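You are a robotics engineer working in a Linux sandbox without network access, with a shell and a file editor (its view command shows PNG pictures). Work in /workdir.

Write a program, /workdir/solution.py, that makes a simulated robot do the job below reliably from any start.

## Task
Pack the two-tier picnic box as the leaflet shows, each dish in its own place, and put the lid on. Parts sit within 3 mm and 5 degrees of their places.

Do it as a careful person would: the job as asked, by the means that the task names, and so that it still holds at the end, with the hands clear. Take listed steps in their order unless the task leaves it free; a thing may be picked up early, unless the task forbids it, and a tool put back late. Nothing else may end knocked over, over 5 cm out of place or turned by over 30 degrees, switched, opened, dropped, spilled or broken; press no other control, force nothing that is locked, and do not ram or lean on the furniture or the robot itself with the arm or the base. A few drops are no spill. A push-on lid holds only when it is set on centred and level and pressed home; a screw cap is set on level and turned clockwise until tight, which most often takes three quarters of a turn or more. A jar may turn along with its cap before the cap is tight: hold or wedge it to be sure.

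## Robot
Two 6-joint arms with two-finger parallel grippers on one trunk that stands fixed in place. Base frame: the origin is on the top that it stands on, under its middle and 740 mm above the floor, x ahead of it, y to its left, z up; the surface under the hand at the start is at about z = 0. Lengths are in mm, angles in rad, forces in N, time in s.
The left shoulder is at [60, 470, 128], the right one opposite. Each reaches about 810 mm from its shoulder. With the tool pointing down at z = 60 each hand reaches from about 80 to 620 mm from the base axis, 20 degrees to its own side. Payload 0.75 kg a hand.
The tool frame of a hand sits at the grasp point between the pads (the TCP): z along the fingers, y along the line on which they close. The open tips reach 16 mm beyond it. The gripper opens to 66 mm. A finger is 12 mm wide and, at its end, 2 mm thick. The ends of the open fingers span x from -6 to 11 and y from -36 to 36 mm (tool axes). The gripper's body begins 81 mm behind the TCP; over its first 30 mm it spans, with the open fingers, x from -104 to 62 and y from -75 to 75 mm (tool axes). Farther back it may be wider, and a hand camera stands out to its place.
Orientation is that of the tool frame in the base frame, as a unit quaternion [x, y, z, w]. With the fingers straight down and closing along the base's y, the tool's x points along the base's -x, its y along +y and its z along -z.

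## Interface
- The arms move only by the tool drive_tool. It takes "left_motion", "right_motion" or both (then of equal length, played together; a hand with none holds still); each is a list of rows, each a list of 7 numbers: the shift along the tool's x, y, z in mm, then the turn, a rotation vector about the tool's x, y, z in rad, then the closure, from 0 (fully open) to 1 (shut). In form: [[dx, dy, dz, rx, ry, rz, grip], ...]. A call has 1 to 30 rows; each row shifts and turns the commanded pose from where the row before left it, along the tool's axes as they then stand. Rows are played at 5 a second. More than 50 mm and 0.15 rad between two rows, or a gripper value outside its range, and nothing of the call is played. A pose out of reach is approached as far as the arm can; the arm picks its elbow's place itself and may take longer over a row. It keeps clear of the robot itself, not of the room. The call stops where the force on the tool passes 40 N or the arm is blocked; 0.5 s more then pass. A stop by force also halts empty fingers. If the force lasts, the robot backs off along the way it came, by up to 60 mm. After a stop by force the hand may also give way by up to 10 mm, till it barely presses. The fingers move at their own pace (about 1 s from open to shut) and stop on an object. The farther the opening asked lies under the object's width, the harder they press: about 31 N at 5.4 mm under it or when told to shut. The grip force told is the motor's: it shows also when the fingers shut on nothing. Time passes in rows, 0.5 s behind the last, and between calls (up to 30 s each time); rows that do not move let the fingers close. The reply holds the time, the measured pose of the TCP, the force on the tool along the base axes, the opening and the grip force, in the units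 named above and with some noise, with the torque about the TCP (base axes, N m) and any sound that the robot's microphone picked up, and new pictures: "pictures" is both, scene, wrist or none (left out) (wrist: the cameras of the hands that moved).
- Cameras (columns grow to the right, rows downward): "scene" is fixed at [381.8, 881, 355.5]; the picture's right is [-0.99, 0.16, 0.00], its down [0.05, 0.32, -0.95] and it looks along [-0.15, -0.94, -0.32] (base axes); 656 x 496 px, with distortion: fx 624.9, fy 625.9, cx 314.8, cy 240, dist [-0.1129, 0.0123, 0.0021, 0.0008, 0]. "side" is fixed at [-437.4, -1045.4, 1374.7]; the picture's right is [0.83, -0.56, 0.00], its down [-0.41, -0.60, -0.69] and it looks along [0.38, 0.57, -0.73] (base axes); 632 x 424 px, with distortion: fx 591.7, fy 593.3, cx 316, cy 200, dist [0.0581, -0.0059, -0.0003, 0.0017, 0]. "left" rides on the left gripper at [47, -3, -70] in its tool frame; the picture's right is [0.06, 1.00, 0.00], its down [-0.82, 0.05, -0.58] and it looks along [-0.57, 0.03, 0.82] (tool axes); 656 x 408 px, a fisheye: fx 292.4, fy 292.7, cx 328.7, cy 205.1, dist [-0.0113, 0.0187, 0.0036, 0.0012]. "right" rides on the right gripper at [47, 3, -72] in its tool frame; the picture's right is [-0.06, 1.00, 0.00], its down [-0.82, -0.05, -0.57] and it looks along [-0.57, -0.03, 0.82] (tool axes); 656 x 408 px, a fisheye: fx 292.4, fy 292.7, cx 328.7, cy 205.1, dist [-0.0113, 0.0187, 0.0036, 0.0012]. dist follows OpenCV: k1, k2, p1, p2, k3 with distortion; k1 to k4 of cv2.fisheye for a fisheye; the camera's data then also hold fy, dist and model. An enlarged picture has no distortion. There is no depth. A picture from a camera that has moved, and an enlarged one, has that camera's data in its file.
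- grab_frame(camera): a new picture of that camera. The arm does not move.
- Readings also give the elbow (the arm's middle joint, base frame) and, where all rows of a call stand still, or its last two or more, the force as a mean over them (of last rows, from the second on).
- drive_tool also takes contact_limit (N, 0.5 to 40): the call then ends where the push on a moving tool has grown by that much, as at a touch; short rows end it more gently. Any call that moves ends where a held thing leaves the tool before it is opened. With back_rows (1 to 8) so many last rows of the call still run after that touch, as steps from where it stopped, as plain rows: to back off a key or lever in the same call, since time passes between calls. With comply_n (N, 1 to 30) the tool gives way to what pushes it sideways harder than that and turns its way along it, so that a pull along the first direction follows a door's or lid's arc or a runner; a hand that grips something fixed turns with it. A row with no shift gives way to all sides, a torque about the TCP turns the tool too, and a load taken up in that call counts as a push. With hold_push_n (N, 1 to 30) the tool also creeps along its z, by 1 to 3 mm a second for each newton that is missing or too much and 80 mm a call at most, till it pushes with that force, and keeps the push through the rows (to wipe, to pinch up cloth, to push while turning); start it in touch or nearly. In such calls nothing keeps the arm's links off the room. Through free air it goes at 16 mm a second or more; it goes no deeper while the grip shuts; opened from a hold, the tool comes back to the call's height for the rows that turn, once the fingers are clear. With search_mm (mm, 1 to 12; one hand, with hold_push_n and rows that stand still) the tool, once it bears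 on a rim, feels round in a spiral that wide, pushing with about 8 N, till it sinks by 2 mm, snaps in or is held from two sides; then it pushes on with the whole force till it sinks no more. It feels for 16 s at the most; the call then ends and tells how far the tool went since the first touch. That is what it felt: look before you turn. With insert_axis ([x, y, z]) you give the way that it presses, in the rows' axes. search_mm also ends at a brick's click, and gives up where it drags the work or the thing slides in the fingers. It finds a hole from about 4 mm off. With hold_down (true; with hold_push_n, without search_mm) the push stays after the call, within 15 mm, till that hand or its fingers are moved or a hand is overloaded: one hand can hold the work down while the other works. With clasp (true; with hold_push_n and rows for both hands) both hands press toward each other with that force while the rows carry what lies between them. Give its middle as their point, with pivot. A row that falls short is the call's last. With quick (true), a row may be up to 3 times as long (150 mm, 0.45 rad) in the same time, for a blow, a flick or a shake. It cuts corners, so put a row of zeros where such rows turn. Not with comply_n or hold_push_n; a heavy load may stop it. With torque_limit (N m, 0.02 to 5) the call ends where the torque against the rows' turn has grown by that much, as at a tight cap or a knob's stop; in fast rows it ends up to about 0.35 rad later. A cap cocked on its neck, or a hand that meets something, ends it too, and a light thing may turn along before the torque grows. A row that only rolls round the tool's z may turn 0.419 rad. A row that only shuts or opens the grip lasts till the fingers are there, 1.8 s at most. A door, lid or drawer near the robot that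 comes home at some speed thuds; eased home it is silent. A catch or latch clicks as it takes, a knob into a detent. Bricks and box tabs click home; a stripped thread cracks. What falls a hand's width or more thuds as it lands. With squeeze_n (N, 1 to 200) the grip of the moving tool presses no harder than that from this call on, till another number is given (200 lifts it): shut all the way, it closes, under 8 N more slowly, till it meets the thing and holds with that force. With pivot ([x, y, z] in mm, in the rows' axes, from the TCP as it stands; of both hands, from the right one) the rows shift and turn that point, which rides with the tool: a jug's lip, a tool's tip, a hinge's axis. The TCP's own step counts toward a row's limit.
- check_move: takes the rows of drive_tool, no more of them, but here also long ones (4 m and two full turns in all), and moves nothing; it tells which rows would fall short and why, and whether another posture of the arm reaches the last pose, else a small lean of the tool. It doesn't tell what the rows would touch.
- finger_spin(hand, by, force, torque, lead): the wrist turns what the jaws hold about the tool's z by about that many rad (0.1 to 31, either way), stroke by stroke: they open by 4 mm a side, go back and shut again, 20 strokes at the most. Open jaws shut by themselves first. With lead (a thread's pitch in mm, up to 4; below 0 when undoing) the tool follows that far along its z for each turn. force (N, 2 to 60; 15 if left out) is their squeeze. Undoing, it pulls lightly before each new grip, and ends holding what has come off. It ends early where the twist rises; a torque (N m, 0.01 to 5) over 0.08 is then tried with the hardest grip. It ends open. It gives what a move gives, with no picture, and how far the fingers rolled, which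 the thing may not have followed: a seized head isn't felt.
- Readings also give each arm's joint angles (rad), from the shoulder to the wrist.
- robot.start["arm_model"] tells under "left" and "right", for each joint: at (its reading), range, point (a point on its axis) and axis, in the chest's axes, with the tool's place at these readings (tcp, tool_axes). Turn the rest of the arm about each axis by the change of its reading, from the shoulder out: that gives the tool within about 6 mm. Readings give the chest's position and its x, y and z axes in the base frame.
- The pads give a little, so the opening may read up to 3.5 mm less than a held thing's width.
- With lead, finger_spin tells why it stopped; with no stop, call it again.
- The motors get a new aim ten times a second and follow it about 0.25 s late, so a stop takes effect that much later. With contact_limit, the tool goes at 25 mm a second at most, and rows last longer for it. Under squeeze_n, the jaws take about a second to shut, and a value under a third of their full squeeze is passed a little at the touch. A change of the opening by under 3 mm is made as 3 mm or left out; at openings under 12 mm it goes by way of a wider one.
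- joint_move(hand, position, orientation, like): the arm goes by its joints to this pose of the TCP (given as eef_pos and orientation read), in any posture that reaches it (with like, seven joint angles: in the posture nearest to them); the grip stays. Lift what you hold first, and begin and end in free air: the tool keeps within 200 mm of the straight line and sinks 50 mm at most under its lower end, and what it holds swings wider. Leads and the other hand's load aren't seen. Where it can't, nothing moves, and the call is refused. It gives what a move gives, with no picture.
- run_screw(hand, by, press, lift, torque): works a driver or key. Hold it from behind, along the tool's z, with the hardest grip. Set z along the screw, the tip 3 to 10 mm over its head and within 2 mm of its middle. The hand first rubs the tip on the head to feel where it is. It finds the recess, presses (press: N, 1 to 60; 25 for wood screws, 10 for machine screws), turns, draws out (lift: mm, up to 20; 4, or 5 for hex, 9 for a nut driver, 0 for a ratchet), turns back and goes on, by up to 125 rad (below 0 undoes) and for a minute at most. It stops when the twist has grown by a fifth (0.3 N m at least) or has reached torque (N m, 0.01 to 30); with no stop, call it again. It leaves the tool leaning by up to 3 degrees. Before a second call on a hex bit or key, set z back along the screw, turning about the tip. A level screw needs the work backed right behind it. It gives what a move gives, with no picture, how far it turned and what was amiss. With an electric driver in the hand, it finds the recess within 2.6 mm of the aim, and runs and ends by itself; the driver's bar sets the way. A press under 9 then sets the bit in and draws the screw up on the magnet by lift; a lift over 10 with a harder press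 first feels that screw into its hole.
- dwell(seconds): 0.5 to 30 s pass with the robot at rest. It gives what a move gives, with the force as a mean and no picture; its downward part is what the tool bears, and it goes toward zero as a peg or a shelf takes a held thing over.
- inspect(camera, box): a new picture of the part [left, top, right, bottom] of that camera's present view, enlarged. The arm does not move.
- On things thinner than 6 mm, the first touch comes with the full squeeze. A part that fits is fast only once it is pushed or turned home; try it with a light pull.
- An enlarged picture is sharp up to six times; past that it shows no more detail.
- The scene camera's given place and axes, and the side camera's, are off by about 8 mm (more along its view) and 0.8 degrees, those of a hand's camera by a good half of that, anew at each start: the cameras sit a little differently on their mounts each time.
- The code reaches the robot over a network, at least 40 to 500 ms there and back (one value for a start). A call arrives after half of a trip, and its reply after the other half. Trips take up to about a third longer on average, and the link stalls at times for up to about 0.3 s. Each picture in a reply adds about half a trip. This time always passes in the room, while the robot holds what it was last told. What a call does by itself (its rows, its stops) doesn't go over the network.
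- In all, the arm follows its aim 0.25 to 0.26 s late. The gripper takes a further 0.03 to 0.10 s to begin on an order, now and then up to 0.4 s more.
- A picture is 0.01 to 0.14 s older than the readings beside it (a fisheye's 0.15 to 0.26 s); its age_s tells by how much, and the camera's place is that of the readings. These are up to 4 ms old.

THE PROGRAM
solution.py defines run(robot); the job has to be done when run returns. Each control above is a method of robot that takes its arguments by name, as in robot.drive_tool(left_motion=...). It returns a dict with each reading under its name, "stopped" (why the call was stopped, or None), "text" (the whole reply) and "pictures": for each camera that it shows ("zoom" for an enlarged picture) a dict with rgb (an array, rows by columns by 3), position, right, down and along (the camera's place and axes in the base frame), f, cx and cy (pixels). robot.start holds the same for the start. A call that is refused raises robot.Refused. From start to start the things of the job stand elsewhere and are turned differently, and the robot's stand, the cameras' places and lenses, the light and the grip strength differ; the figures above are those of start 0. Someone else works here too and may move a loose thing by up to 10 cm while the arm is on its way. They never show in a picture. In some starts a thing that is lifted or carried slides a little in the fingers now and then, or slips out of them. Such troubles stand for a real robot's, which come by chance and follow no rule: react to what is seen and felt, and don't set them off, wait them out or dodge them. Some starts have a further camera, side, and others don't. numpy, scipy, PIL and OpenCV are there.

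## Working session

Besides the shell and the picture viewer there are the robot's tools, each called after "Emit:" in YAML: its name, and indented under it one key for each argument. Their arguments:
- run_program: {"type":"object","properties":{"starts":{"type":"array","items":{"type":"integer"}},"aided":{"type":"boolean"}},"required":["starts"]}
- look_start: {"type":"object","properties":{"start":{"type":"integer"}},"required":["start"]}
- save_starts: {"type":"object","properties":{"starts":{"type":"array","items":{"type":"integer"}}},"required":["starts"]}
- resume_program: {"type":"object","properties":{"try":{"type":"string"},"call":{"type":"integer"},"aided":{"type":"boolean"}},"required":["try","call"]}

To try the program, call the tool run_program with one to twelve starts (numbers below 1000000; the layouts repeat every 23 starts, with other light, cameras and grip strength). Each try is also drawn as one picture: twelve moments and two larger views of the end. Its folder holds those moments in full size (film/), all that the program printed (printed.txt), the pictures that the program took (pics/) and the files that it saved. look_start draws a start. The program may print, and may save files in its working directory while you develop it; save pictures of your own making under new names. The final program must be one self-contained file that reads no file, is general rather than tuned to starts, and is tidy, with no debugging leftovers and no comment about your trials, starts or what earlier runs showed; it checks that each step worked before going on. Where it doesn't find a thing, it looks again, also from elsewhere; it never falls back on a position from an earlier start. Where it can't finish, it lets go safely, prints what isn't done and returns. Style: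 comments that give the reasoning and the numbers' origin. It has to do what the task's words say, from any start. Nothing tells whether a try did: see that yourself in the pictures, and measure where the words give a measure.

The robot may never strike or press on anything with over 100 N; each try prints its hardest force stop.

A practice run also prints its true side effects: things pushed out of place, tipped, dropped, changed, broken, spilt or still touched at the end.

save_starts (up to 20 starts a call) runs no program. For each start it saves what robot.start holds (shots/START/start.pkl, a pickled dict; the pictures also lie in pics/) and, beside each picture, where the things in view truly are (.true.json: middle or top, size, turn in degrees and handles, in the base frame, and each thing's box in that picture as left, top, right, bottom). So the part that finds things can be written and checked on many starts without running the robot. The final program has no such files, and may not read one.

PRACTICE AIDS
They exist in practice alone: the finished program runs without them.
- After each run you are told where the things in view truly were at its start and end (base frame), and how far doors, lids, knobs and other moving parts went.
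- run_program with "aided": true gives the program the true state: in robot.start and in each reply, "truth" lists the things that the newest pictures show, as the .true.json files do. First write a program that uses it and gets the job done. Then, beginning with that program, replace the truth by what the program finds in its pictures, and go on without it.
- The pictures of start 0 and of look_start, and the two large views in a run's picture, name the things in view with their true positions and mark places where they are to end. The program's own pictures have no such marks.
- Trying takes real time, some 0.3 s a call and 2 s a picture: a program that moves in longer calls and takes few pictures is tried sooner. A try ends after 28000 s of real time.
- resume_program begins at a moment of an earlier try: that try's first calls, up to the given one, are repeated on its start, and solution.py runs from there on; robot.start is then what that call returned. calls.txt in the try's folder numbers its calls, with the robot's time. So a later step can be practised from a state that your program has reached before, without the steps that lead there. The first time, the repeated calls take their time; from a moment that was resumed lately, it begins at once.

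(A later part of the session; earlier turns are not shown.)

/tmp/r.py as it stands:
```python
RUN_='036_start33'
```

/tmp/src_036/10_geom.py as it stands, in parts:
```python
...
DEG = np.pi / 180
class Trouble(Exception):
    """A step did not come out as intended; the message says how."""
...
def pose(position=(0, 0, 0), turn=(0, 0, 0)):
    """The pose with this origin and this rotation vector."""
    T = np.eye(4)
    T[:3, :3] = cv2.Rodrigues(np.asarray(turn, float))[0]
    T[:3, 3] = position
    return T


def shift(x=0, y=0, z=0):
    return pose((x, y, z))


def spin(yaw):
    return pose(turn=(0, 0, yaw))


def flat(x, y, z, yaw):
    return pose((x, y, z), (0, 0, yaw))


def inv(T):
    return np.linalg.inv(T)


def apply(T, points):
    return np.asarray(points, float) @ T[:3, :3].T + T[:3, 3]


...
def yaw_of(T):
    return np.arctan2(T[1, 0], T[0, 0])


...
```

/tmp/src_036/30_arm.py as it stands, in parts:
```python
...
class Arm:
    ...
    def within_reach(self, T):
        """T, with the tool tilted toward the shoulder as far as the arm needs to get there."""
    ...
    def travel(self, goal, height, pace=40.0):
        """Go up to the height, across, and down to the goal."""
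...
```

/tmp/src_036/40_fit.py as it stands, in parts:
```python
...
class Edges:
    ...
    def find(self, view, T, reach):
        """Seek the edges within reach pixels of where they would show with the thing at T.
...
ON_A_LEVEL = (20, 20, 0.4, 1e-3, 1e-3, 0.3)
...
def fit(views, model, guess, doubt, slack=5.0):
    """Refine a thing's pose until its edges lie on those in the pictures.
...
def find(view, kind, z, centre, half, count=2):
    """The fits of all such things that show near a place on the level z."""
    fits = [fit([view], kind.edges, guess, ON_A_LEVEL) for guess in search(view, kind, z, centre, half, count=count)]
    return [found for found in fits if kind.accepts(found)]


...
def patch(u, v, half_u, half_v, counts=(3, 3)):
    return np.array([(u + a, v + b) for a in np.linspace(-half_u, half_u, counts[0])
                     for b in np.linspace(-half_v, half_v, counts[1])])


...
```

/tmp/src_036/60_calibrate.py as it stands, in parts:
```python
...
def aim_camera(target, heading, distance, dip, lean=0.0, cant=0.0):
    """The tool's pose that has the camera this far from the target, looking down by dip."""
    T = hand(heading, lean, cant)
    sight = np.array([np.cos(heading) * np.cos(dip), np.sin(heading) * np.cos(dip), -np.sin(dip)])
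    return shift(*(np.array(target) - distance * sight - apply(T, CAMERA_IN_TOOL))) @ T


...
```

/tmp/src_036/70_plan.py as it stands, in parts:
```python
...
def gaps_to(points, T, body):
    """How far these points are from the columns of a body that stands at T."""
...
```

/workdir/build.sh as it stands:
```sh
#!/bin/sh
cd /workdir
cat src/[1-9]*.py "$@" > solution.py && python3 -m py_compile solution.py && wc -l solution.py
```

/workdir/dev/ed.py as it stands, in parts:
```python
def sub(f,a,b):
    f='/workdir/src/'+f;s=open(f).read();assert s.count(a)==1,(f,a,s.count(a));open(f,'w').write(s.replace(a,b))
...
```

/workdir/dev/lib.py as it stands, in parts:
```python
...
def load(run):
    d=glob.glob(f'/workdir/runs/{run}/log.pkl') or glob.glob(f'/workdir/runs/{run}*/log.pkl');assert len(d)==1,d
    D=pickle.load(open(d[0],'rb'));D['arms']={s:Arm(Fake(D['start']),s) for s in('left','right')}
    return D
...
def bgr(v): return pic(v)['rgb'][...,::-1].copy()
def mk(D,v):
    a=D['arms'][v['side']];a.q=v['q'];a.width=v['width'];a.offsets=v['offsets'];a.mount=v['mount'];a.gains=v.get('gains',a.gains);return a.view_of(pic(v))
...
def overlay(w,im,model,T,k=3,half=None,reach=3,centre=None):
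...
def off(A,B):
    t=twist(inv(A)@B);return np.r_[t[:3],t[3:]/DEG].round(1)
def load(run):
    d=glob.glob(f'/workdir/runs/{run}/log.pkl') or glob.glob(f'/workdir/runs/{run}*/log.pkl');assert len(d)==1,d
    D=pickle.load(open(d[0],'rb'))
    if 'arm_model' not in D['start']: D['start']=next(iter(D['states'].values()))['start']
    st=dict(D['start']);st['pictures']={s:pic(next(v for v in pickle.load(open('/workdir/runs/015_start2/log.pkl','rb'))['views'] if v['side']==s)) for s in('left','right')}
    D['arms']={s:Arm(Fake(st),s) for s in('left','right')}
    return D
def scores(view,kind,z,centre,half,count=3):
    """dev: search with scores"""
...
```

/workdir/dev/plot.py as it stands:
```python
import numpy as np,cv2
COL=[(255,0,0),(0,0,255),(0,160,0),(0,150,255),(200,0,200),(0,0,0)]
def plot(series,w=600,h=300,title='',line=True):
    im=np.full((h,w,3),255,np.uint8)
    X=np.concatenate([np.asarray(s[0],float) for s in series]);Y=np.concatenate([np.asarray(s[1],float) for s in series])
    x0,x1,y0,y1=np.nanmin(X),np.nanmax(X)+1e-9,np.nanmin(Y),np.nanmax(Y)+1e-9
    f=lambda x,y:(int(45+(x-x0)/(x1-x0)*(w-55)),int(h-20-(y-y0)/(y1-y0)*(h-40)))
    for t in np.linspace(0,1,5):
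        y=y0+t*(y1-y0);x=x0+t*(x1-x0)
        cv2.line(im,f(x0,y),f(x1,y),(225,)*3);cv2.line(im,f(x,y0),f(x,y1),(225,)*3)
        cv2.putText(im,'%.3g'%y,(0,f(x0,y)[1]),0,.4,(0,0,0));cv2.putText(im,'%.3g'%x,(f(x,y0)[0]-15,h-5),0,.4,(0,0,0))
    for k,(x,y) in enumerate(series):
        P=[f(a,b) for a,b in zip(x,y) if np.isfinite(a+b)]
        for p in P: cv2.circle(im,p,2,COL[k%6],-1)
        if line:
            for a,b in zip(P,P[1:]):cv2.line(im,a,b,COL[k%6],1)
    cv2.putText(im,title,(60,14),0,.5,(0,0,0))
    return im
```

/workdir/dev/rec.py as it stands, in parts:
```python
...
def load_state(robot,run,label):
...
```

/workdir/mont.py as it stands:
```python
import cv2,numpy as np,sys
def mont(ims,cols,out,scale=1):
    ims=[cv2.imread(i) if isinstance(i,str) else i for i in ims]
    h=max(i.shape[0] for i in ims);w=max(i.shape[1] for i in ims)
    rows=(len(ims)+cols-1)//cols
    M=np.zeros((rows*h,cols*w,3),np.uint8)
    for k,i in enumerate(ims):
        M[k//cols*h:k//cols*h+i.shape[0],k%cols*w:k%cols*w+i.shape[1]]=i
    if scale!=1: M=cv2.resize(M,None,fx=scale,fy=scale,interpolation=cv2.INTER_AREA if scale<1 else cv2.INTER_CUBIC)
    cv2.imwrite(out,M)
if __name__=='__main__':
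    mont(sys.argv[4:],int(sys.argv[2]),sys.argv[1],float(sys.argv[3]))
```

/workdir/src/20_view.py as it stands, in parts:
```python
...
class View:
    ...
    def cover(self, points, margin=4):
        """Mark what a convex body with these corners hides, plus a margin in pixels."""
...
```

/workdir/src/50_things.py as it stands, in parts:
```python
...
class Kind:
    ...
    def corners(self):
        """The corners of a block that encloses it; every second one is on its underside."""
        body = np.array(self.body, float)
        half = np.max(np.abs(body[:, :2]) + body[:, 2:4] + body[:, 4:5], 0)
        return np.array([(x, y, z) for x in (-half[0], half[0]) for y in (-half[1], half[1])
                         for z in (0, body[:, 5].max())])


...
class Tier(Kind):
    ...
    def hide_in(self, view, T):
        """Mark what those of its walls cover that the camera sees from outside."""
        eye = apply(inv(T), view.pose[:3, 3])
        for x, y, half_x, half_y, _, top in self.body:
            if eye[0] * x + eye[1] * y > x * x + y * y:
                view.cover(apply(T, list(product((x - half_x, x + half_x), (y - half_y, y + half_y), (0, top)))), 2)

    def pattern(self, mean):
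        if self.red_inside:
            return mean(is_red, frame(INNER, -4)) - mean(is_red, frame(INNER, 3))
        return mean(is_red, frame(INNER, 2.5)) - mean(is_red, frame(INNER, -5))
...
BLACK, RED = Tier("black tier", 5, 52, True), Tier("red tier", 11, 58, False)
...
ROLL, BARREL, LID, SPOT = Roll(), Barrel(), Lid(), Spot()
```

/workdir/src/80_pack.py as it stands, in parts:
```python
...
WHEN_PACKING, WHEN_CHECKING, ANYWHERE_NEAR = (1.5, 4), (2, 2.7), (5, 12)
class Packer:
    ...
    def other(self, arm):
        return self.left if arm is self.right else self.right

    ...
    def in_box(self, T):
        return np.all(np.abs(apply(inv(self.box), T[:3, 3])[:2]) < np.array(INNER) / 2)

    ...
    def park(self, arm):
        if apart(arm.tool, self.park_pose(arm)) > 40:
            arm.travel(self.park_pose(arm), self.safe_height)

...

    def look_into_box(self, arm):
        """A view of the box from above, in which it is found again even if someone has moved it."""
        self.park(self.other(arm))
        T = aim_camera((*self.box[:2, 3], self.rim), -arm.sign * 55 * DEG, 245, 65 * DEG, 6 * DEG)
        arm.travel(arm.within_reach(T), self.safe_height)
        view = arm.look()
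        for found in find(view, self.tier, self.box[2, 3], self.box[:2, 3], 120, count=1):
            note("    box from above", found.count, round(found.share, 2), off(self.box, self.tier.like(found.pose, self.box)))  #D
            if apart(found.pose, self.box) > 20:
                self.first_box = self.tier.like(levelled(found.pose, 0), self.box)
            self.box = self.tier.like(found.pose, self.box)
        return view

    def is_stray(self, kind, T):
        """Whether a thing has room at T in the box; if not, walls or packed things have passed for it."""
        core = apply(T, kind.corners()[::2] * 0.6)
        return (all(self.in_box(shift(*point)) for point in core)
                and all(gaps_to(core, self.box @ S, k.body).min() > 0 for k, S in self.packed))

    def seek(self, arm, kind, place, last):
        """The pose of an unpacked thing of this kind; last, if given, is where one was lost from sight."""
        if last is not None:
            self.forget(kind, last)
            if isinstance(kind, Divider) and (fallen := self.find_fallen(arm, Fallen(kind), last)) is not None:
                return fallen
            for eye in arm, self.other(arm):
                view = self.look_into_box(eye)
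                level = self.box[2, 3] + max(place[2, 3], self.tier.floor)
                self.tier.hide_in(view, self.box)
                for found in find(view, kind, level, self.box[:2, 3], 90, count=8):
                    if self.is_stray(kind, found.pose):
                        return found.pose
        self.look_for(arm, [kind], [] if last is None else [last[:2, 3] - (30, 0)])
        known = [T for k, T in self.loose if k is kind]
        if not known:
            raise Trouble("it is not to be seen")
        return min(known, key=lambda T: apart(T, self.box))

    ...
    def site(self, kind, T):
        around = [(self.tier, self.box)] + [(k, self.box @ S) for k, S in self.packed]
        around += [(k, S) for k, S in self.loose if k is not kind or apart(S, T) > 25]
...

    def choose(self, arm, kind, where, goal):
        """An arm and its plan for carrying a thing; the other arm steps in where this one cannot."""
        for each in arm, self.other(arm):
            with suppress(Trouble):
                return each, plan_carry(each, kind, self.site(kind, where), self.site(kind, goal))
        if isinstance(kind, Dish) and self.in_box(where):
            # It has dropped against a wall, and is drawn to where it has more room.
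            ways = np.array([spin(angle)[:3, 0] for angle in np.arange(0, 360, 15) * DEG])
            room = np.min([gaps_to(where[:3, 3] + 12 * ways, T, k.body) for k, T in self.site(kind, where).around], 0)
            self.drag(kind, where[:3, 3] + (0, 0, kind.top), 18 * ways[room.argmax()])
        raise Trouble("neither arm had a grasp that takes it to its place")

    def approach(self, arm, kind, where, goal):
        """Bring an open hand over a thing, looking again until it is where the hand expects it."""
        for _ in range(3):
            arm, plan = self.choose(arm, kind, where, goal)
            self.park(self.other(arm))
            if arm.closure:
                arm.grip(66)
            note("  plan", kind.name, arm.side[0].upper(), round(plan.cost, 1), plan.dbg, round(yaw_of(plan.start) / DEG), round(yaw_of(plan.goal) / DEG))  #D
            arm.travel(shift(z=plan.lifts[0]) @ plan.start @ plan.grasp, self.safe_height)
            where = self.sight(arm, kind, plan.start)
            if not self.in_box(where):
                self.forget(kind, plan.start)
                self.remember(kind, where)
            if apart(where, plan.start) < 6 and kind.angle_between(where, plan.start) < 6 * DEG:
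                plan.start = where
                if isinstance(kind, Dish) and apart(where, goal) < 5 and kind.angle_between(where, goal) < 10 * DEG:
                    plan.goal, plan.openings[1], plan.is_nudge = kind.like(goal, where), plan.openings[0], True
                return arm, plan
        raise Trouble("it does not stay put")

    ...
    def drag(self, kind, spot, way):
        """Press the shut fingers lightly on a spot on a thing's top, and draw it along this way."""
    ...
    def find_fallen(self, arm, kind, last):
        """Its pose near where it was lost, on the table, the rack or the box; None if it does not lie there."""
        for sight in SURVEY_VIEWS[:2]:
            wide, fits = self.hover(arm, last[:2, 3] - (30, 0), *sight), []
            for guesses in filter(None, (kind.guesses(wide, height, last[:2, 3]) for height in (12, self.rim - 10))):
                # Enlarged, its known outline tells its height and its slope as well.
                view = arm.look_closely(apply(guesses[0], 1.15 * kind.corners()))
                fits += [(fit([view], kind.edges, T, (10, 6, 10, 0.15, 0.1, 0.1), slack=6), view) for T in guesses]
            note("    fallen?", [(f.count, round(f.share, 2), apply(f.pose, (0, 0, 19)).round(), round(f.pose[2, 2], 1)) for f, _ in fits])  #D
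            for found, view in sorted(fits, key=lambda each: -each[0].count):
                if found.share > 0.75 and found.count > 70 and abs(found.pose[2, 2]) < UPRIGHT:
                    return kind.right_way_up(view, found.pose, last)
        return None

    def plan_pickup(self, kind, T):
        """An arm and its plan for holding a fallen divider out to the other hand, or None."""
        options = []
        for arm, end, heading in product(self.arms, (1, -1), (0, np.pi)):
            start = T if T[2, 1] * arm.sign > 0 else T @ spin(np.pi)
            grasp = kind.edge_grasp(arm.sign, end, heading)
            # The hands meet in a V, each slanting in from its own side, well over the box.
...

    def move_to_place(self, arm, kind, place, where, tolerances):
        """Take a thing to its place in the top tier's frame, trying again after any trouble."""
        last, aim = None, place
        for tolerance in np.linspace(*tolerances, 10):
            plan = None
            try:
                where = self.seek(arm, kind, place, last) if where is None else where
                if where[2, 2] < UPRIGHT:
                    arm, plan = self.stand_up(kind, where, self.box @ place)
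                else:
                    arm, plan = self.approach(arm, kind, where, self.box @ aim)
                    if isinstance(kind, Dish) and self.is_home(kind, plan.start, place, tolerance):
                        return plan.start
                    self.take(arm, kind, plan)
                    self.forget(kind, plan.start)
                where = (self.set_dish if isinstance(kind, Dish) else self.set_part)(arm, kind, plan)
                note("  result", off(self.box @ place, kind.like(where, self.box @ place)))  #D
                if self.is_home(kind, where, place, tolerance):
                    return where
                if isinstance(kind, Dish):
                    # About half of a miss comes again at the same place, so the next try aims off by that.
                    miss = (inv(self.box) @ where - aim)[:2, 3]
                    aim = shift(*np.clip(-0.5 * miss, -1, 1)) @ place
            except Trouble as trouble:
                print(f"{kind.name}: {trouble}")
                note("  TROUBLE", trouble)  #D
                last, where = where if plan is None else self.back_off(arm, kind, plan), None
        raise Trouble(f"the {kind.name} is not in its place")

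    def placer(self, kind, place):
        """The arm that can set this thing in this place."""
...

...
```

```bash
cd /workdir && cat src/40_fit.py src/20_view.py
```

```text
# ---------------------------------------------------------------------------
# Fitting a thing's edges to pictures
# ---------------------------------------------------------------------------

class Edges:
    """Points on a thing's edges, in its own frame.

    along is each edge's direction, and upward points across it to the side on
    which the cue (a function of the colours) is the higher, by at least step.
    """

    def __init__(self, points, along, upward, cue, step):
        self.points = np.array(points, float).reshape(-1, 3)
        self.along = np.broadcast_to(along, self.points.shape)
        self.upward = np.broadcast_to(upward, self.points.shape)
        self.cue, self.step = cue, step

    def find(self, view, T, reach):
        """Seek the edges within reach pixels of where they would show with the thing at T.

        Returns the pixels found, the edges' normals in the picture, and for each
        point whether it is in view and whether an edge was found for it.
        """
        expected = view.pixels(apply(T, self.points))
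        tangent = unit(view.pixels(apply(T, self.points + 0.1 * self.along)) - expected)
        normal = tangent[:, ::-1] * (1, -1)
        uphill = view.pixels(apply(T, self.points + 0.1 * self.upward)) - expected
        normal *= np.sign(np.sum(uphill * normal, 1))[:, None]
        offsets = np.arange(-reach - 1.5, reach + 1.51, 0.5)
        across = expected[:, None] + offsets[None, :, None] * normal[:, None]
        profile = view.sample(view.cue(self.cue), across)
        rise = profile[:, 4:] - profile[:, :-4]
        offsets = offsets[2:-2]
        # Of two edges that are alike, the nearer is the likelier.
        best = np.argmax((rise * (1 - 0.4 * (offsets / reach) ** 2))[:, 1:-1], 1) + 1
        each = np.arange(len(best))
        for _ in range(2):
            best = np.clip(best + np.argmax(rise[each[:, None], best[:, None] + (-1, 0, 1)], 1) - 1,
                           1, len(offsets) - 2)
        before, peak, after = (rise[each, best + k] for k in (-1, 0, 1))
        vertex = 0.5 * (before - after) / np.minimum(before - 2 * peak + after, -1e-6)
        found = expected + (offsets[best] + 0.5 * np.clip(vertex, -1, 1))[:, None] * normal
        in_view = view.sees(expected)
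        return found, normal, in_view, in_view & view.sees(found) & (peak > self.step)


def rectangle(length, width, z, cue, step, inward=1):
    """A level rectangle with points 4 mm apart, which leave out its corners."""
    points, along, upward = [], [], []
    for axis, size, other in ((0, length, width), (1, width, length)):
        for side in (-1, 1):
            for place in np.arange(-size / 2 + 3, size / 2 - 2.9, 4):
                points.append(np.eye(3)[axis] * place + np.eye(3)[1 - axis] * side * other / 2 + (0, 0, z))
                along.append(np.eye(3)[axis])
                upward.append(-np.eye(3)[1 - axis] * side * inward)
    return Edges(points, along, upward, cue, step)


def arc(radius, z, centre, angles):
    """Points on a level circle, its direction there, and the way to its middle."""
    out = np.stack([np.cos(angles), np.sin(angles), 0 * angles], 1)
    return out * radius + (*centre, z), np.cross((0, 0, 1), out), -out


def circle(radius, z, cue, step, centre=(0, 0), count=48):
    return Edges(*arc(radius, z, centre, np.linspace(0, 2 * np.pi, count, endpoint=False)), cue, step)


def line(start, end, upward, cue, step, spacing=3):
    count = int(np.linalg.norm(np.subtract(end, start)) / spacing) + 1
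    return Edges(np.linspace(start, end, count), unit(np.subtract(end, start)), upward, cue, step)


def slab(eye, size, bottom, cue, step):
    """The outline of a block: the edges between a face that shows and one that does not."""
    half = np.array(size) / 2
    middle = np.array([0, 0, bottom + half[2]])
    edges = []
    for axis, a, b in ((0, 1, 2), (1, 2, 0), (2, 0, 1)):
        for side_a in (-1, 1):
            for side_b in (-1, 1):
                if (side_a * (eye - middle)[a] > half[a]) != (side_b * (eye - middle)[b] > half[b]):
                    out = side_a * np.eye(3)[a] + side_b * np.eye(3)[b]
                    run = np.eye(3)[axis] * (half[axis] - 1)
                    # Short edges get their points closer together, so that they count.
                    edges.append(line(middle + out * half - run, middle + out * half + run, -out,
                                      cue, step, np.clip(half[axis] / 10, 1, 4)))
    return edges


@dataclass
class Fit:
    pose: np.ndarray
    count: int          # edge points that agree with the pose
    share: float        # of those in view
    covariance: np.ndarray  # of the pose, along and about the thing's axes


BLOOM = 0.3     # pixels by which blur makes bright parts look larger
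# How far a guess may be off, along and about a thing's own axes.
ON_A_LEVEL = (20, 20, 0.4, 1e-3, 1e-3, 0.3)
ANYHOW = (20, 20, 20, 0.3, 0.3, 0.3)


def fit(views, model, guess, doubt, slack=5.0):
    """Refine a thing's pose until its edges lie on those in the pictures.

    model(eye) lists the edges as seen from a point of the thing's frame. They
    are sought within slack mm at first, and then ever more narrowly.
    """
    T, doubt = guess, np.r_[doubt, BLOOM]     # how much bloom there truly is, is a seventh unknown
    sizes = [0.01] * 3 + [1e-4] * 3
    nudges = [pose(d[:3], d[3:]) for d in np.diag(sizes)]
    for narrowing in (1, 0.65, 0.4, 0.25, 0.15, 0.1):
        sets = []
        for view in views:
            eye = apply(inv(T), view.pose[:3, 3])
            for edges in model(eye):
                pixels_per_mm = view.focal[0] / np.linalg.norm(edges.points - eye, axis=1).mean()
                reach = max(slack * narrowing * pixels_per_mm, 2.5 * view.grain)
                each = np.ones(len(edges.points))
                sets.append((view, edges.points, *edges.find(view, T, reach), each * reach, each * view.grain))
        in_view, usable, reach, grain = (np.concatenate([s[k] for s in sets]) for k in (4, 5, 6, 7))

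        def misses(T):
            return np.concatenate([np.sum((found - view.pixels(apply(T, points))) * normal, 1)
                                   for view, points, found, normal, *_ in sets]) + BLOOM

        miss = misses(T)
        slopes = np.stack([(miss - misses(T @ nudge)) / size for nudge, size in zip(nudges, sizes)]
                          + [np.ones(len(miss))], 1)
        so_far, step = np.r_[twist(inv(guess) @ T), 0], np.zeros(7)
        for divisor in (1, 2, 3, 3):
            scale = np.maximum(reach / divisor, 1.5 * grain)
            weight = usable / (1 + ((miss - slopes @ step) / scale) ** 2) ** 2 / grain ** 2
            normal_matrix = slopes.T @ (slopes * weight[:, None]) + np.diag(doubt ** -2)
            step = np.linalg.solve(normal_matrix, slopes.T @ (weight * miss) - so_far / doubt ** 2)
        T = T @ pose(step[:3], step[3:6])
    count = int(np.sum(usable & (np.abs(miss - slopes @ step) < 0.52 * reach)))
    return Fit(T, count, count / max(in_view.sum(), 1), inv(normal_matrix)[:6, :6])


def search(view, kind, z, centre, half, count=1, step=2.0):
    """The likeliest poses of a thing that stands on the level z, best first.

    kind.pattern(mean) scores all places at once, from 0 to 1. mean(cue, points)
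    gives it the cue's mean over these points of the thing's top.
    """
    border, size = int(kind.radius / step) + 9, 2 * int(half / step) + 1
    ticks = step * (np.arange(size + 2 * border) - border - size // 2)
    x, y = np.meshgrid(centre[0] + ticks, centre[1] + ticks, indexing="ij")
    pixels = view.pixels(np.stack([x, y, np.full_like(x, z + kind.top)], -1))
    seen = view.sees(pixels)
    plans = {}

    def mean(cue, points, yaw):
        if cue not in plans:
            plans[cue] = np.float32([view.sample(view.cue(cue), pixels) * seen, seen])
        total = np.zeros((2, size, size), np.float32)
        for i, j in np.rint(points @ spin(yaw)[:2, :2].T / step).astype(int) + border:
            total += plans[cue][:, i:i + size, j:j + size]
        return np.where(total[1] > len(points) / 2, total[0] / np.maximum(total[1], 1), np.nan)

    scores = np.nan_to_num([kind.pattern(lambda cue, points: mean(cue, points, yaw)) for yaw in kind.yaws])
    score, turn = np.max(scores, 0), np.argmax(scores, 0)
    x, y = x[border:-border, border:-border], y[border:-border, border:-border]
    places = []
    while len(places) < count and score.max() > kind.least_score:
        i = np.unravel_index(score.argmax(), score.shape)
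        places.append(flat(x[i], y[i], z, kind.yaws[turn[i]]))
        score[np.hypot(x - x[i], y - y[i]) < 24] = 0
    return places


def find(view, kind, z, centre, half, count=2):
    """The fits of all such things that show near a place on the level z."""
    fits = [fit([view], kind.edges, guess, ON_A_LEVEL) for guess in search(view, kind, z, centre, half, count=count)]
    return [found for found in fits if kind.accepts(found)]


def ring(inner, outer, centre=(0, 0), count=40):
    """Points spread evenly over a ring, each a golden angle on from the last."""
    radius, angle = np.sqrt(np.linspace(inner ** 2, outer ** 2, count)), 2.39996 * np.arange(count)
    return np.stack([radius * np.cos(angle), radius * np.sin(angle)], 1) + centre


def patch(u, v, half_u, half_v, counts=(3, 3)):
    return np.array([(u + a, v + b) for a in np.linspace(-half_u, half_u, counts[0])
                     for b in np.linspace(-half_v, half_v, counts[1])])


def frame(size, outside):
    """Points round a rectangle, this far outside it."""
    return rectangle(size[0] + 2 * outside, size[1] + 2 * outside, 0, None, None).points[::4, :2]

# ---------------------------------------------------------------------------
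# Pictures
# ---------------------------------------------------------------------------

def stated_pose(picture):
    """A camera's pose as the robot states it, from the motors' readings."""
    axes = np.array([picture["right"], picture["down"], picture["along"]], float).T
    u, _, vt = np.linalg.svd(axes)
    T = shift(*picture["position"])
    T[:3, :3] = u @ vt
    return T


class View:
    """One picture of a hand camera, with the camera's calibrated pose."""

    def __init__(self, picture, camera_pose, gains):
        # What was blown out to white has to stay white under the gains.
        balanced = np.minimum(picture["rgb"] * gains, 255 * gains.min())
        self.rgb = cv2.GaussianBlur(balanced.astype(np.float32), (0, 0), 0.7)
        self.pose = camera_pose
        self.cues = {}
        self.focal = np.array([picture["f"], picture.get("fy", picture["f"])])
        self.centre = np.array([picture["cx"], picture["cy"]])
        self.fisheye = picture["dist"][:4] if picture.get("model") == "fisheye" else None
        self.grain = np.sqrt(self.focal[0] / 292)   # an enlarged picture shows a model's faults more plainly
        self.blind = np.zeros(self.rgb.shape[:2], np.uint8)
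        if self.fisheye is not None:
            # The lens lights a circle as wide as the picture.
            rows, cols = np.indices(self.blind.shape)
            self.blind[np.hypot(cols - self.centre[0], rows - self.centre[1]) > 312] = 1

    def cue(self, function):
        """An image computed from the picture's colours, kept for further use."""
        if function not in self.cues:
            self.cues[function] = function(*np.moveaxis(self.rgb, -1, 0))
        return self.cues[function]

    def _bend(self, theta):
        return 1 + sum(k * theta ** (2 * i + 2) for i, k in enumerate(self.fisheye))

    def pixels(self, points):
        """Where points of the base frame show in the picture."""
        c = (np.asarray(points, float) - self.pose[:3, 3]) @ self.pose[:3, :3]
        if self.fisheye is None:
            scale = 1 / np.maximum(c[..., 2], 1e-3)
        else:
            r = np.hypot(c[..., 0], c[..., 1]) + 1e-9
            theta = np.arctan2(r, c[..., 2])
            scale = theta * self._bend(np.minimum(theta, 1.3)) / r
        return self.centre + self.focal * c[..., :2] * scale[..., None]

    def sample(self, image, pixels):
        return map_coordinates(image, [pixels[..., 1], pixels[..., 0]], order=1, mode="nearest")

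    def colour_at(self, points):
        """The mean colour of these points of the base frame."""
        return np.array([self.sample(plane, self.pixels(points)).mean() for plane in np.moveaxis(self.rgb, -1, 0)])

    def sees(self, pixels):
        """Which of these pixels lie in the picture and are not covered."""
        h, w = self.blind.shape
        u, v = np.rint(pixels[..., 0]).astype(int), np.rint(pixels[..., 1]).astype(int)
        inside = (u >= 2) & (u < w - 2) & (v >= 2) & (v < h - 2)
        return inside & (self.blind[np.clip(v, 0, h - 1), np.clip(u, 0, w - 1)] == 0)

    def cover(self, points, margin=4):
        """Mark what a convex body with these corners hides, plus a margin in pixels."""
        # The fisheye bends straight lines, so points along all chords are drawn.
        share = np.linspace(0, 1, 7)[:, None, None, None]
        chords = (points[:, None] * share + points[None] * (1 - share)).reshape(-1, 3)
        chords = chords[(chords - self.pose[:3, 3]) @ self.pose[:3, 2] > 3]
        if len(chords) > 2:
            hull = cv2.convexHull(np.clip(self.pixels(chords), -3000, 3000).astype(np.int32))
            cv2.fillConvexPoly(self.blind, hull, 1)
            cv2.polylines(self.blind, [hull], True, 1, 2 * margin + 1)

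    def uncovered(self):
        """The same view with nothing marked as hidden."""
        view = copy(self)
        view.blind = np.zeros_like(self.blind)
        return view

    def grey_gains(self):
        """Gains that take out the colour cast, judged by what is nearly grey, as the table is.

        They also bring the table's brightness into the range for which the cues are made.
        """
        colours = self.rgb[self.blind == 0]
        low, high = colours.min(1), colours.max(1)
        greys = colours[(low > 0.2 * colours.max()) & (low > 0.7 * high) & (high < 0.96 * colours.max())]
        level = np.median(greys)
        return np.median(greys.mean(1, keepdims=True) / greys, 0) * np.clip(level, 155, 210) / level
```

View /workdir/v/a.png

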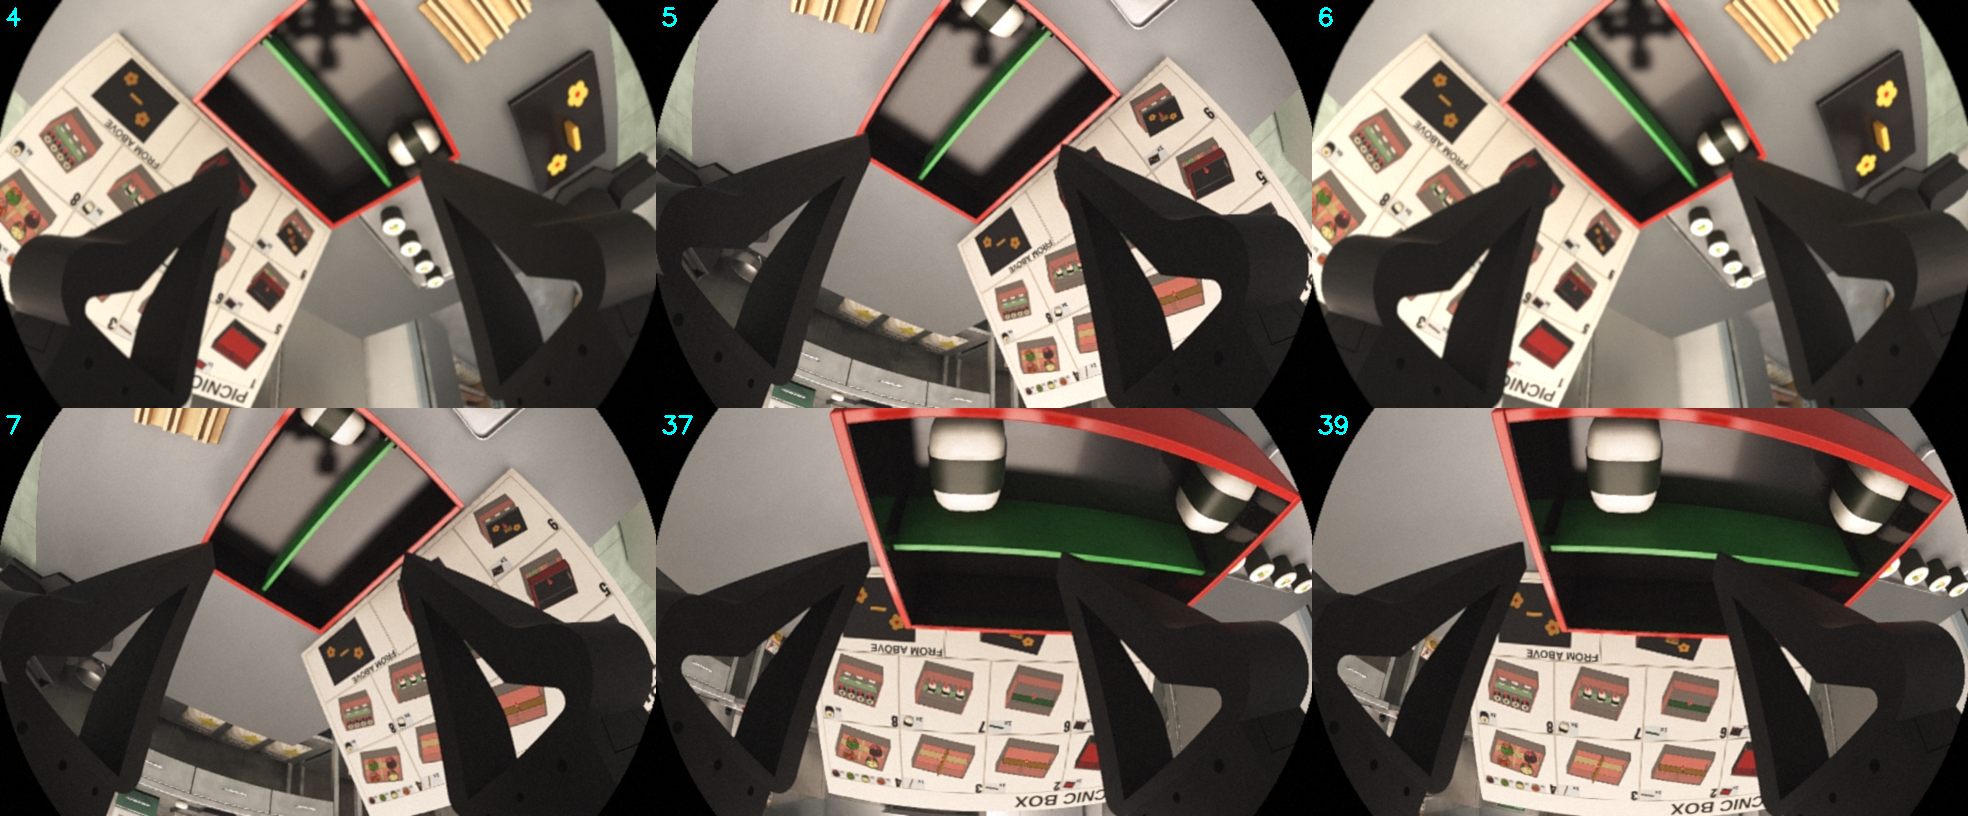

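```bash
cd /workdir && cat > dev/t81.py <<'E'
exec(open('dev/lib.py').read())
D=load('042_start33');V=D['views'];ims=[]
for i,(x,y) in ((4,(296,78)),(5,(296,78)),(6,(293,75)),(37,(300,-57)),(39,(300,-57))):
    v=V[i];w=mk(D,v);box=v['box'];RED.hide_in(w,box)
    G=box@inv(flat(340,0,46,-np.pi/2))@flat(x,y,57,0)
    print(i,[(s,g[:2,3].round(),round(yaw_of(g)/DEG)) for s,g in scores(w,BARREL,57,box[:2,3],90,4)])
    f=fit([w],BARREL.edges,G,ON_A_LEVEL);print('   ',f.count,round(f.share,2),off(G,f.pose))
    for f in find(w,BARREL,57,box[:2,3],90,8): print('   found',f.count,round(f.share,2),f.pose[:2,3].round(),round(yaw_of(f.pose)/DEG))
    im=bgr(v);im[w.blind>0]=im[w.blind>0]//2+(60,0,0)
    ims.append(overlay(w,im,BARREL.edges,G,3,70))
mont(ims,5,'v/a.png',1)
E
python3 dev/t81.py
```

```text
4 [(0.27, array([336., -18.]), 7), (0.17, array([270.,  66.]), 7), (0.16, array([282., -36.]), 0), (0.06, array([356., -84.]), 82)]
    26 0.67 [-0.2 -0.8 -0.  -0.   0.  -0.3]
5 [(0.57, array([337.,  74.]), 7), (0.53, array([293.,  54.]), -75), (0.42, array([337.,  12.]), -7), (0.39, array([337., -14.]), -7)]
    26 0.68 [-0.2 -1.4 -0.  -0.   0.  -0.9]
   found 30 0.54 [337.  78.] -2
6 [(0.43, array([337., -17.]), 7), (0.32, array([337., -65.]), -30), (0.3, array([309., -47.]), -38), (0.25, array([301.,  67.]), -7)]
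    30 0.71 [-0.2  1.4 -0.   0.  -0.   2.8]
37 [(0.05, array([340., -53.]), 0)]
    32 0.68 [ 2.2 -0.6 -0.2 -0.   0.   1.3]
39 [(0.06, array([341., -57.]), 0)]
    33 0.72 [ 1.3  1.4 -0.2 -0.   0.   0.8]
```

View /workdir/v/a.png

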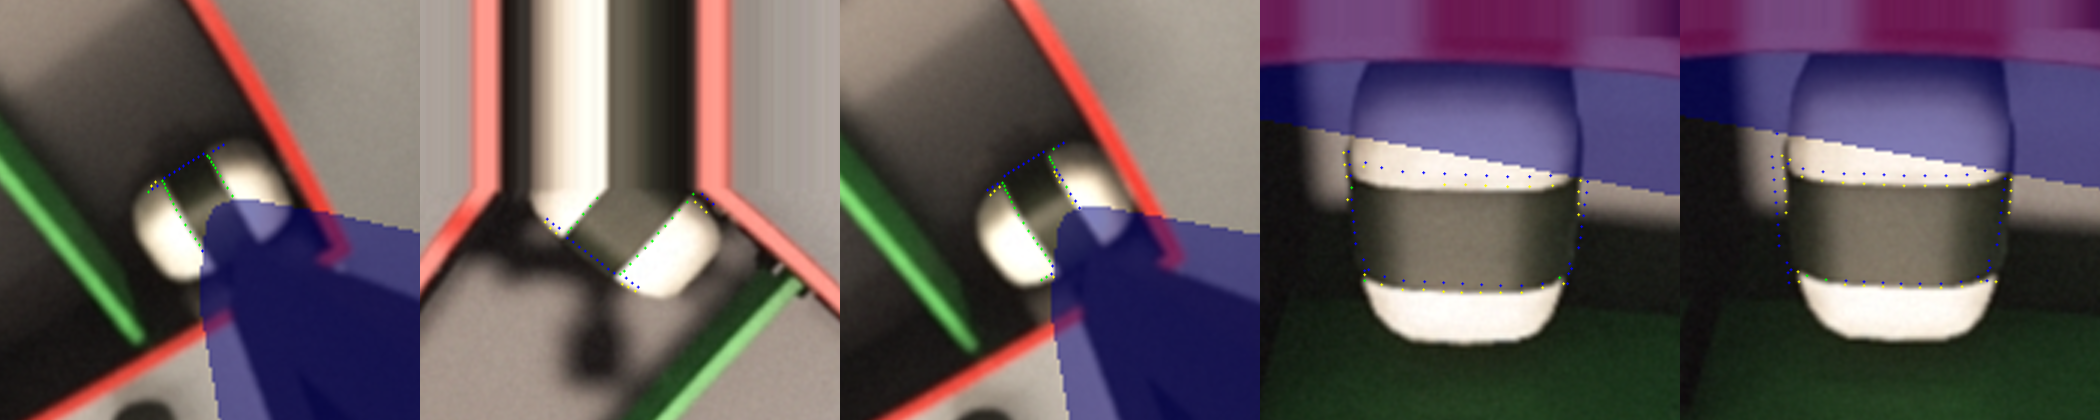

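```bash
cd /workdir && head -20 src/10_geom.py && python3 --version && python3 - <<'E'
import sys;sys.path.insert(0,'dev')
from ed import *
sub('50_things.py','''            if eye[0] * x + eye[1] * y > x * x + y * y:
                view.cover(apply(T, list(product((x - half_x, x + half_x), (y - half_y, y + half_y), (0, top)))), 2)
''','''            if eye[0] * x + eye[1] * y > x * x + y * y:
                # Piece by piece, since a whole wall bends too much in the fisheye.
                piece = np.array([half if half < 5 else half / 4 for half in (half_x, half_y)])
                for u, v in (x, y) + np.linspace(-1, 1, 4)[:, None] * ((half_x, half_y) - piece):
                    view.cover(apply(T @ shift(u, v), list(product(*np.outer(piece, (-1, 1)), (0, top)))), 2)
''')
sub('80_pack.py','''    def look_into_box(self, arm):
        """A view of the box from above, in which it is found again even if someone has moved it."""
        self.park(self.other(arm))
        T = aim_camera((*self.box[:2, 3], self.rim), -arm.sign * 55 * DEG, 245, 65 * DEG, 6 * DEG)
        arm.travel(arm.within_reach(T), self.safe_height)''','''    def look_into_box(self, arm, aside):
        """A view of the box from above, in which it is found again even if someone has moved it."""
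        self.park(self.other(arm))
        T = aim_camera((*self.box[:2, 3], self.rim), -arm.sign * 55 * DEG, 245, 65 * DEG, 6 * DEG)
        arm.travel(arm.within_reach(shift(y=arm.sign * aside) @ T), self.safe_height)''')
sub('80_pack.py','''        core = apply(T, kind.corners()[::2] * 0.6)
''','''        core = apply(T, np.insert(patch(0, 0, *0.6 * kind.corners()[-1, :2], (10, 10)), 2, 0, 1))
''')
sub('80_pack.py','''            for eye in arm, self.other(arm):
                view = self.look_into_box(eye)
''','''            # The fingers hide the box's ends in the first views, so each hand then looks at the end on its side.
            for aside, eye in product((0, 55), (arm, self.other(arm))):
                view = self.look_into_box(eye, aside)
''')
sub('80_pack.py','''        if isinstance(kind, Dish) and self.in_box(where):
            # It has dropped against a wall, and is drawn to where it has more room.
            ways = np.array([spin(angle)[:3, 0] for angle in np.arange(0, 360, 15) * DEG])
            room = np.min([gaps_to(where[:3, 3] + 12 * ways, T, k.body) for k, T in self.site(kind, where).around], 0)
            self.drag(kind, where[:3, 3] + (0, 0, kind.top), 18 * ways[room.argmax()])
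        raise Trouble("neither arm had a grasp that takes it to its place")
''','''        return None

    def draw_from_wall(self, kind, T):
        """Draw a dish that has dropped against a wall to where it has more room."""
        ways = np.array([spin(angle)[:3, 0] for angle in np.arange(0, 360, 15) * DEG])
        room = np.min([gaps_to(T[:3, 3] + 12 * ways, S, k.body) for k, S in self.site(kind, T).around], 0)
        self.drag(kind, T[:3, 3] + (0, 0, kind.top), 18 * ways[room.argmax()])
''')
sub('80_pack.py','''"""An arm and its plan for carrying a thing; the other arm steps in where this one cannot."""''','''"""An arm and its plan for carrying a thing, or None. The other arm steps in where this one cannot."""''')
sub('80_pack.py','''            arm, plan = self.choose(arm, kind, where, goal)
''','''            option = self.choose(arm, kind, where, goal)
            if option is None:
                if isinstance(kind, Dish) and self.in_box(where):
                    self.draw_from_wall(kind, where)
                raise Trouble("neither arm had a grasp that takes it to its place")
            arm, plan = option
''')
sub('80_pack.py','''    def move_to_place(self, arm, kind, place, where, tolerances):''','''    def move_to_place(self, preferred, kind, place, where, tolerances):''')
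sub('80_pack.py','''            plan = None
            try:
                where = self.seek(''','''            arm, plan = preferred, None
            try:
                where = self.seek(''')
E
grep -n "look_into_box" src/*; python3 dev/t81.py; cat dev/t64.py; python3 dev/t64.py 036
```

```text
from contextlib import suppress
from copy import copy
from dataclasses import dataclass
from itertools import product

import cv2
import numpy as np
from scipy.ndimage import map_coordinates
from scipy.optimize import least_squares
from scipy.spatial.transform import Rotation

DEG = np.pi / 180


class Trouble(Exception):
    """A step did not come out as intended; the message says how."""


# ---------------------------------------------------------------------------
# Poses are 4 x 4 matrices; lengths are in mm, angles in rad.
Python 3.13.15
src/80_pack.py:152:    def look_into_box(self, arm, aside):
src/80_pack.py:179:                view = self.look_into_box(eye, aside)
4 [(0.27, array([336., -18.]), 7), (0.17, array([270.,  66.]), 7), (0.16, array([282., -36.]), 0), (0.06, array([356., -84.]), 82)]
    26 0.67 [-0.2 -0.8 -0.  -0.   0.  -0.3]
5 [(0.57, array([337.,  74.]), 7), (0.53, array([293.,  54.]), -75), (0.42, array([337.,  12.]), -7), (0.39, array([337., -14.]), -7)]
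    26 0.68 [-0.2 -1.4 -0.  -0.   0.  -0.9]
   found 30 0.54 [337.  78.] -2
6 [(0.43, array([337., -17.]), 7), (0.32, array([337., -65.]), -30), (0.3, array([309., -47.]), -38), (0.25, array([301.,  67.]), -7)]
    30 0.71 [-0.2  1.4 -0.   0.  -0.   2.8]
37 [(0.53, array([300.,  71.]), -7), (0.43, array([308., -57.]), 7), (0.09, array([292., -89.]), -90), (0.05, array([340., -53.]), 0)]
    34 0.63 [ 2.2 -0.7 -0.3  0.   0.   1.4]
   found 37 0.65 [300.  75.] 1
   found 34 0.63 [309. -57.] 1
39 [(0.52, array([299.,  71.]), 0), (0.46, array([309., -57.]), 0), (0.31, array([293., -89.]), -90), (0.06, array([341., -57.]), 0)]
    36 0.67 [ 1.3  1.4 -0.3  0.   0.   0.9]
   found 38 0.66 [300.  75.] 1
   found 37 0.69 [309. -56.] 1
exec(open('dev/lib.py').read())
from multiprocessing import Pool
PL=[(k,x,y,BLACK) for k,x,y,_ in LEAFLET[0][0][2:]]+[(k,x,y,RED) for k,x,y,_ in LEAFLET[1][0][1:]]
def truebox(tr,red):
    g=[t for t in tr if t['name'] in(('red tier','green divider') if red else('long gold divider','short gold divider'))]
    if not g: return None
    c=np.mean([t['centre'][:2] for t in g],0);y=np.mean([wrap((t['yaw']+(90 if 'short' in t['name'] else 0)+90)*DEG,np.pi) for t in g])
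    return flat(*c,46*red,y-np.pi/2)
def cases(r):
    D=load(r);out=[];last={}
    for v in D['views']:
        if v['tag']=='check' and v['picture'].get('model')=='fisheye' and v['held'] is None:
            red=v['box'][2,3]>20;tip=apply(inv(v['box']),v['tool'][:3,3])
            i=min((i for i,p in enumerate(PL) if (p[3] is RED)==red),key=lambda i:np.hypot(tip[0]-PL[i][1],tip[1]-PL[i][2]))
            if np.hypot(tip[0]-PL[i][1],tip[1]-PL[i][2])<22: last[i]=v
    for i,v in last.items():
        kind,x,y,tier=PL[i];B=truebox(v['truth'],tier is RED)
        c=[apply(inv(B),t['centre']) for t in v['truth'] if t['name']==kind.name]
        if not c: continue
        c=min(c,key=lambda c:np.hypot(c[0]-x,c[1]-y))
        if np.hypot(c[0]-x,c[1]-y)<8: out.append((r,i,D,v,c))
    return out
def measure(D,v,i):
    kind,x,y,tier=PL[i];w=mk(D,v);box=fit([w],tier.edges,v['box'],(3,3,1,.004,.004,.02)).pose;tier.hide_in(w,box)
    f=kind.locate(w,box@flat(x,y,tier.floor,90*DEG*(kind is BARREL)))
    return w,box,f
def one(r):
    out=[]
    for r,i,D,v,c in cases(r):
        w,box,f=measure(D,v,i)
        if f: out.append((r,i,apply(inv(box),f.pose[:3,3])-(PL[i][1],PL[i][2],PL[i][3].floor),c[:2]-PL[i][1:3],apply(inv(box),w.pose[:3,3])-(PL[i][1],PL[i][2],0),f.count))
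    return out
RUNS=[d.split('/')[-1] for p in sys.argv[1].split(',') for d in sorted(glob.glob(f'/workdir/runs/{p}*'))]
if __name__=='__main__':
    R=sum(Pool(6).map(one,RUNS),[])
    for i,p in enumerate(PL):
        m=np.array([r[2] for r in R if r[1]==i]);t=np.array([r[3] for r in R if r[1]==i]);e=np.array([r[4] for r in R if r[1]==i])
        print(f'{p[0].name[:10]:10} {p[1]:5} n{len(m)} meas',m.mean(0).round(1),'true',t.mean(0).round(1),t.std(0).round(1),'m-t',(m[:,:2]-t).mean(0).round(1),(m[:,:2]-t).std(0).round(1),'eye',e.mean(0).round(0),e.std(0).round(0)[:2],'maxtrue',np.hypot(*t.T).max().round(1))
potato sal -47.5 n12 meas [-0.2  0.8  0.2] true [-0.1  0.8] [1.1 0.7] m-t [-0.  0.] [0.4 0.3] eye [ 25. -61. 158.] [6. 5.] maxtrue 2.5
carrot sal  47.5 n12 meas [ 0.1 -0.1  0.2] true [0.1 0.1] [0.6 1. ] m-t [ 0.  -0.2] [0.4 0.4] eye [ -2. -42. 178.] [3. 7.] maxtrue 2.1
black bean -47.5 n12 meas [-0.3  0.7  0. ] true [-0.5  0.8] [0.5 0.7] m-t [ 0.3 -0.1] [0.3 0.4] eye [  6. -64. 159.] [2. 4.] maxtrue 2.1
green bean  47.5 n12 meas [-0.3  0.8  0.1] true [-0.4  0.9] [0.6 0.9] m-t [ 0.2 -0.1] [0.3 0.3] eye [ 17. -35. 180.] [2. 3.] maxtrue 2.1
rice barre    58 n11 meas [ 0.8 -0.9 -0.3] true [ 1.  -1.3] [0.8 0.6] m-t [-0.2  0.4] [0.3 0.4] eye [ -3. -45. 174.] [2. 4.] maxtrue 2.7
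rice barre     0 n11 meas [ 0.4 -1.  -0.4] true [ 0.5 -1.4] [0.7 0.8] m-t [-0.1  0.4] [0.3 0.5] eye [  1. -43. 169.] [4. 4.] maxtrue 2.7
rice barre   -58 n11 meas [-0.6 -0.8 -0.3] true [-0.5 -1. ] [0.6 1.1] m-t [-0.1  0.2] [0.3 0.5] eye [  1. -44. 173.] [4. 4.] maxtrue 2.5
sushi roll    66 n11 meas [0.1 0.2 0.2] true [0.6 0.1] [0.8 0.7] m-t [-0.4  0.1] [0.3 0.3] eye [ 46.  -1. 176.] [4. 4.] maxtrue 2.5
sushi roll    22 n11 meas [-0.4  0.   0.4] true [ 0.  -0.1] [0.6 0.7] m-t [-0.4  0.1] [0.4 0.4] eye [-45. -41. 164.] [5. 7.] maxtrue 1.6
sushi roll   -22 n11 meas [-0.4 -0.1  0.3] true [-0.4 -0.2] [0.8 0.6] m-t [0.  0.1] [0.4 0.4] eye [-40. -41. 168.] [4. 5.] maxtrue 1.6
sushi roll   -66 n11 meas [ 0.1 -0.2 -0.1] true [-0.4 -0.1] [0.7 0.7] m-t [ 0.6 -0.1] [0.8 0.3] eye [-43.  -1. 178.] [4. 4.] maxtrue 2.5
```

```bash
cd /workdir && cat > dev/e36.py <<'E'
def body(robot):
    P=load_state(robot,RUN_,'dropped rice barrel');kind=BARREL;place=flat(58,-37.5,11,np.pi/2)
    a=P.placer(kind,place);T=P.seek(a,kind,place,P.box@flat(-75,-45,11,np.pi/2))
    T=P.move_to_place(a,kind,place,T,WHEN_PACKING)
    for a in P.arms: P.park(a)
E
echo "RUN_='042_start33'" > /tmp/r.py; ./build.sh dev/rec.py /tmp/r.py dev/e36.py
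```

```text
2064 solution.py
```

Emit:
resume_program:
  try: "042_start33"
  call: 18
  aided: true

```text
start 33: the program ran to its end; ended at 46 s after 4 calls; force stops 0; side effects: none; picture: runs/043_start33/film.png
truly, at the start (base frame, mm): red tier middle [351.0, -260.0, 29.0], turned -109.0 degrees; black lid middle [81.0, 236.0, 21.0], turned -88.0 degrees; long gold divider middle [143.0, 11.0, 25.0], turned -77.0 degrees; short gold divider middle [182.0, 20.0, 25.0], turned -77.0 degrees; green divider middle [104.0, 3.0, 25.0], turned -77.0 degrees; black bean cup middle [180.0, -157.0, 17.0], turned 72.0 degrees; green bean cup middle [87.0, -213.0, 17.0], turned 61.0 degrees; potato salad cup middle [192.0, -286.0, 17.0], turned 100.0 degrees; carrot salad cup middle [98.0, -303.0, 17.0], turned 129.0 degrees; rice barrel middle [310.0, 238.0, 19.0], turned -89.0 degrees; rice barrel middle [314.0, 313.0, 19.0], turned -96.0 degrees; rice barrel middle [318.0, 388.0, 19.0], turned -91.0 degrees; sushi roll middle [388.0, 213.0, 18.0], turned 87.0 degrees; sushi roll middle [392.0, 277.0, 18.0], turned 157.0 degrees; sushi roll middle [395.0, 341.0, 18.0], turned -133.0 degrees; sushi roll middle [398.0, 405.0, 18.0], turned -63.0 degrees
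truly, at the end (base frame, mm): red tier middle [351.0, -260.0, 29.0], turned -109.0 degrees; black lid middle [81.0, 236.0, 21.0], turned -88.0 degrees; long gold divider middle [143.0, 11.0, 25.0], turned -77.0 degrees; short gold divider middle [182.0, 20.0, 25.0], turned -77.0 degrees; green divider middle [104.0, 3.0, 25.0], turned -77.0 degrees; black bean cup middle [180.0, -157.0, 17.0], turned 72.0 degrees; green bean cup middle [87.0, -213.0, 17.0], turned 61.0 degrees; potato salad cup middle [192.0, -286.0, 17.0], turned 100.0 degrees; carrot salad cup middle [98.0, -303.0, 17.0], turned 129.0 degrees; rice barrel middle [310.0, 238.0, 19.0], turned -89.0 degrees; rice barrel middle [314.0, 313.0, 19.0], turned -96.0 degrees; rice barrel middle [318.0, 388.0, 19.0], turned -91.0 degrees; sushi roll middle [388.0, 213.0, 18.0], turned 87.0 degrees; sushi roll middle [392.0, 277.0, 18.0], turned 157.0 degrees; sushi roll middle [395.0, 341.0, 18.0], turned -133.0 degrees; sushi roll middle [398.0, 405.0, 18.0], turned -63.0 degrees
^^^^^^^^^^^^^^^^^^^^^^^^^^^^^^^^^^^^^^^^^^^^^^^^^^^^^^^^^^^^^
  File "solution.py", line 417, in travel
    self.move(start, start, self.within_reach(halfway), end, end, goal, pace=pace, rest=2)
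    ~~~~~~~~~^^^^^^^^^^^^^^^^^^^^^^^^^^^^^^^^^^^^^^^^^^^^^^^^^^^^^^^^^^^^^^^^^^^^^^^^^^^^^
  File "solution.py", line 401, in move
    self.play(commands, rest, **options)
    ~~~~~~~~~^^^^^^^^^^^^^^^^^^^^^^^^^^^
  File "solution.py", line 374, in play
    raise Trouble(f"the {self.side} arm was stopped: {reply['stopped'] or 'out of reach'}")
<run_path>.Trouble: the right arm was stopped: out of reach
```

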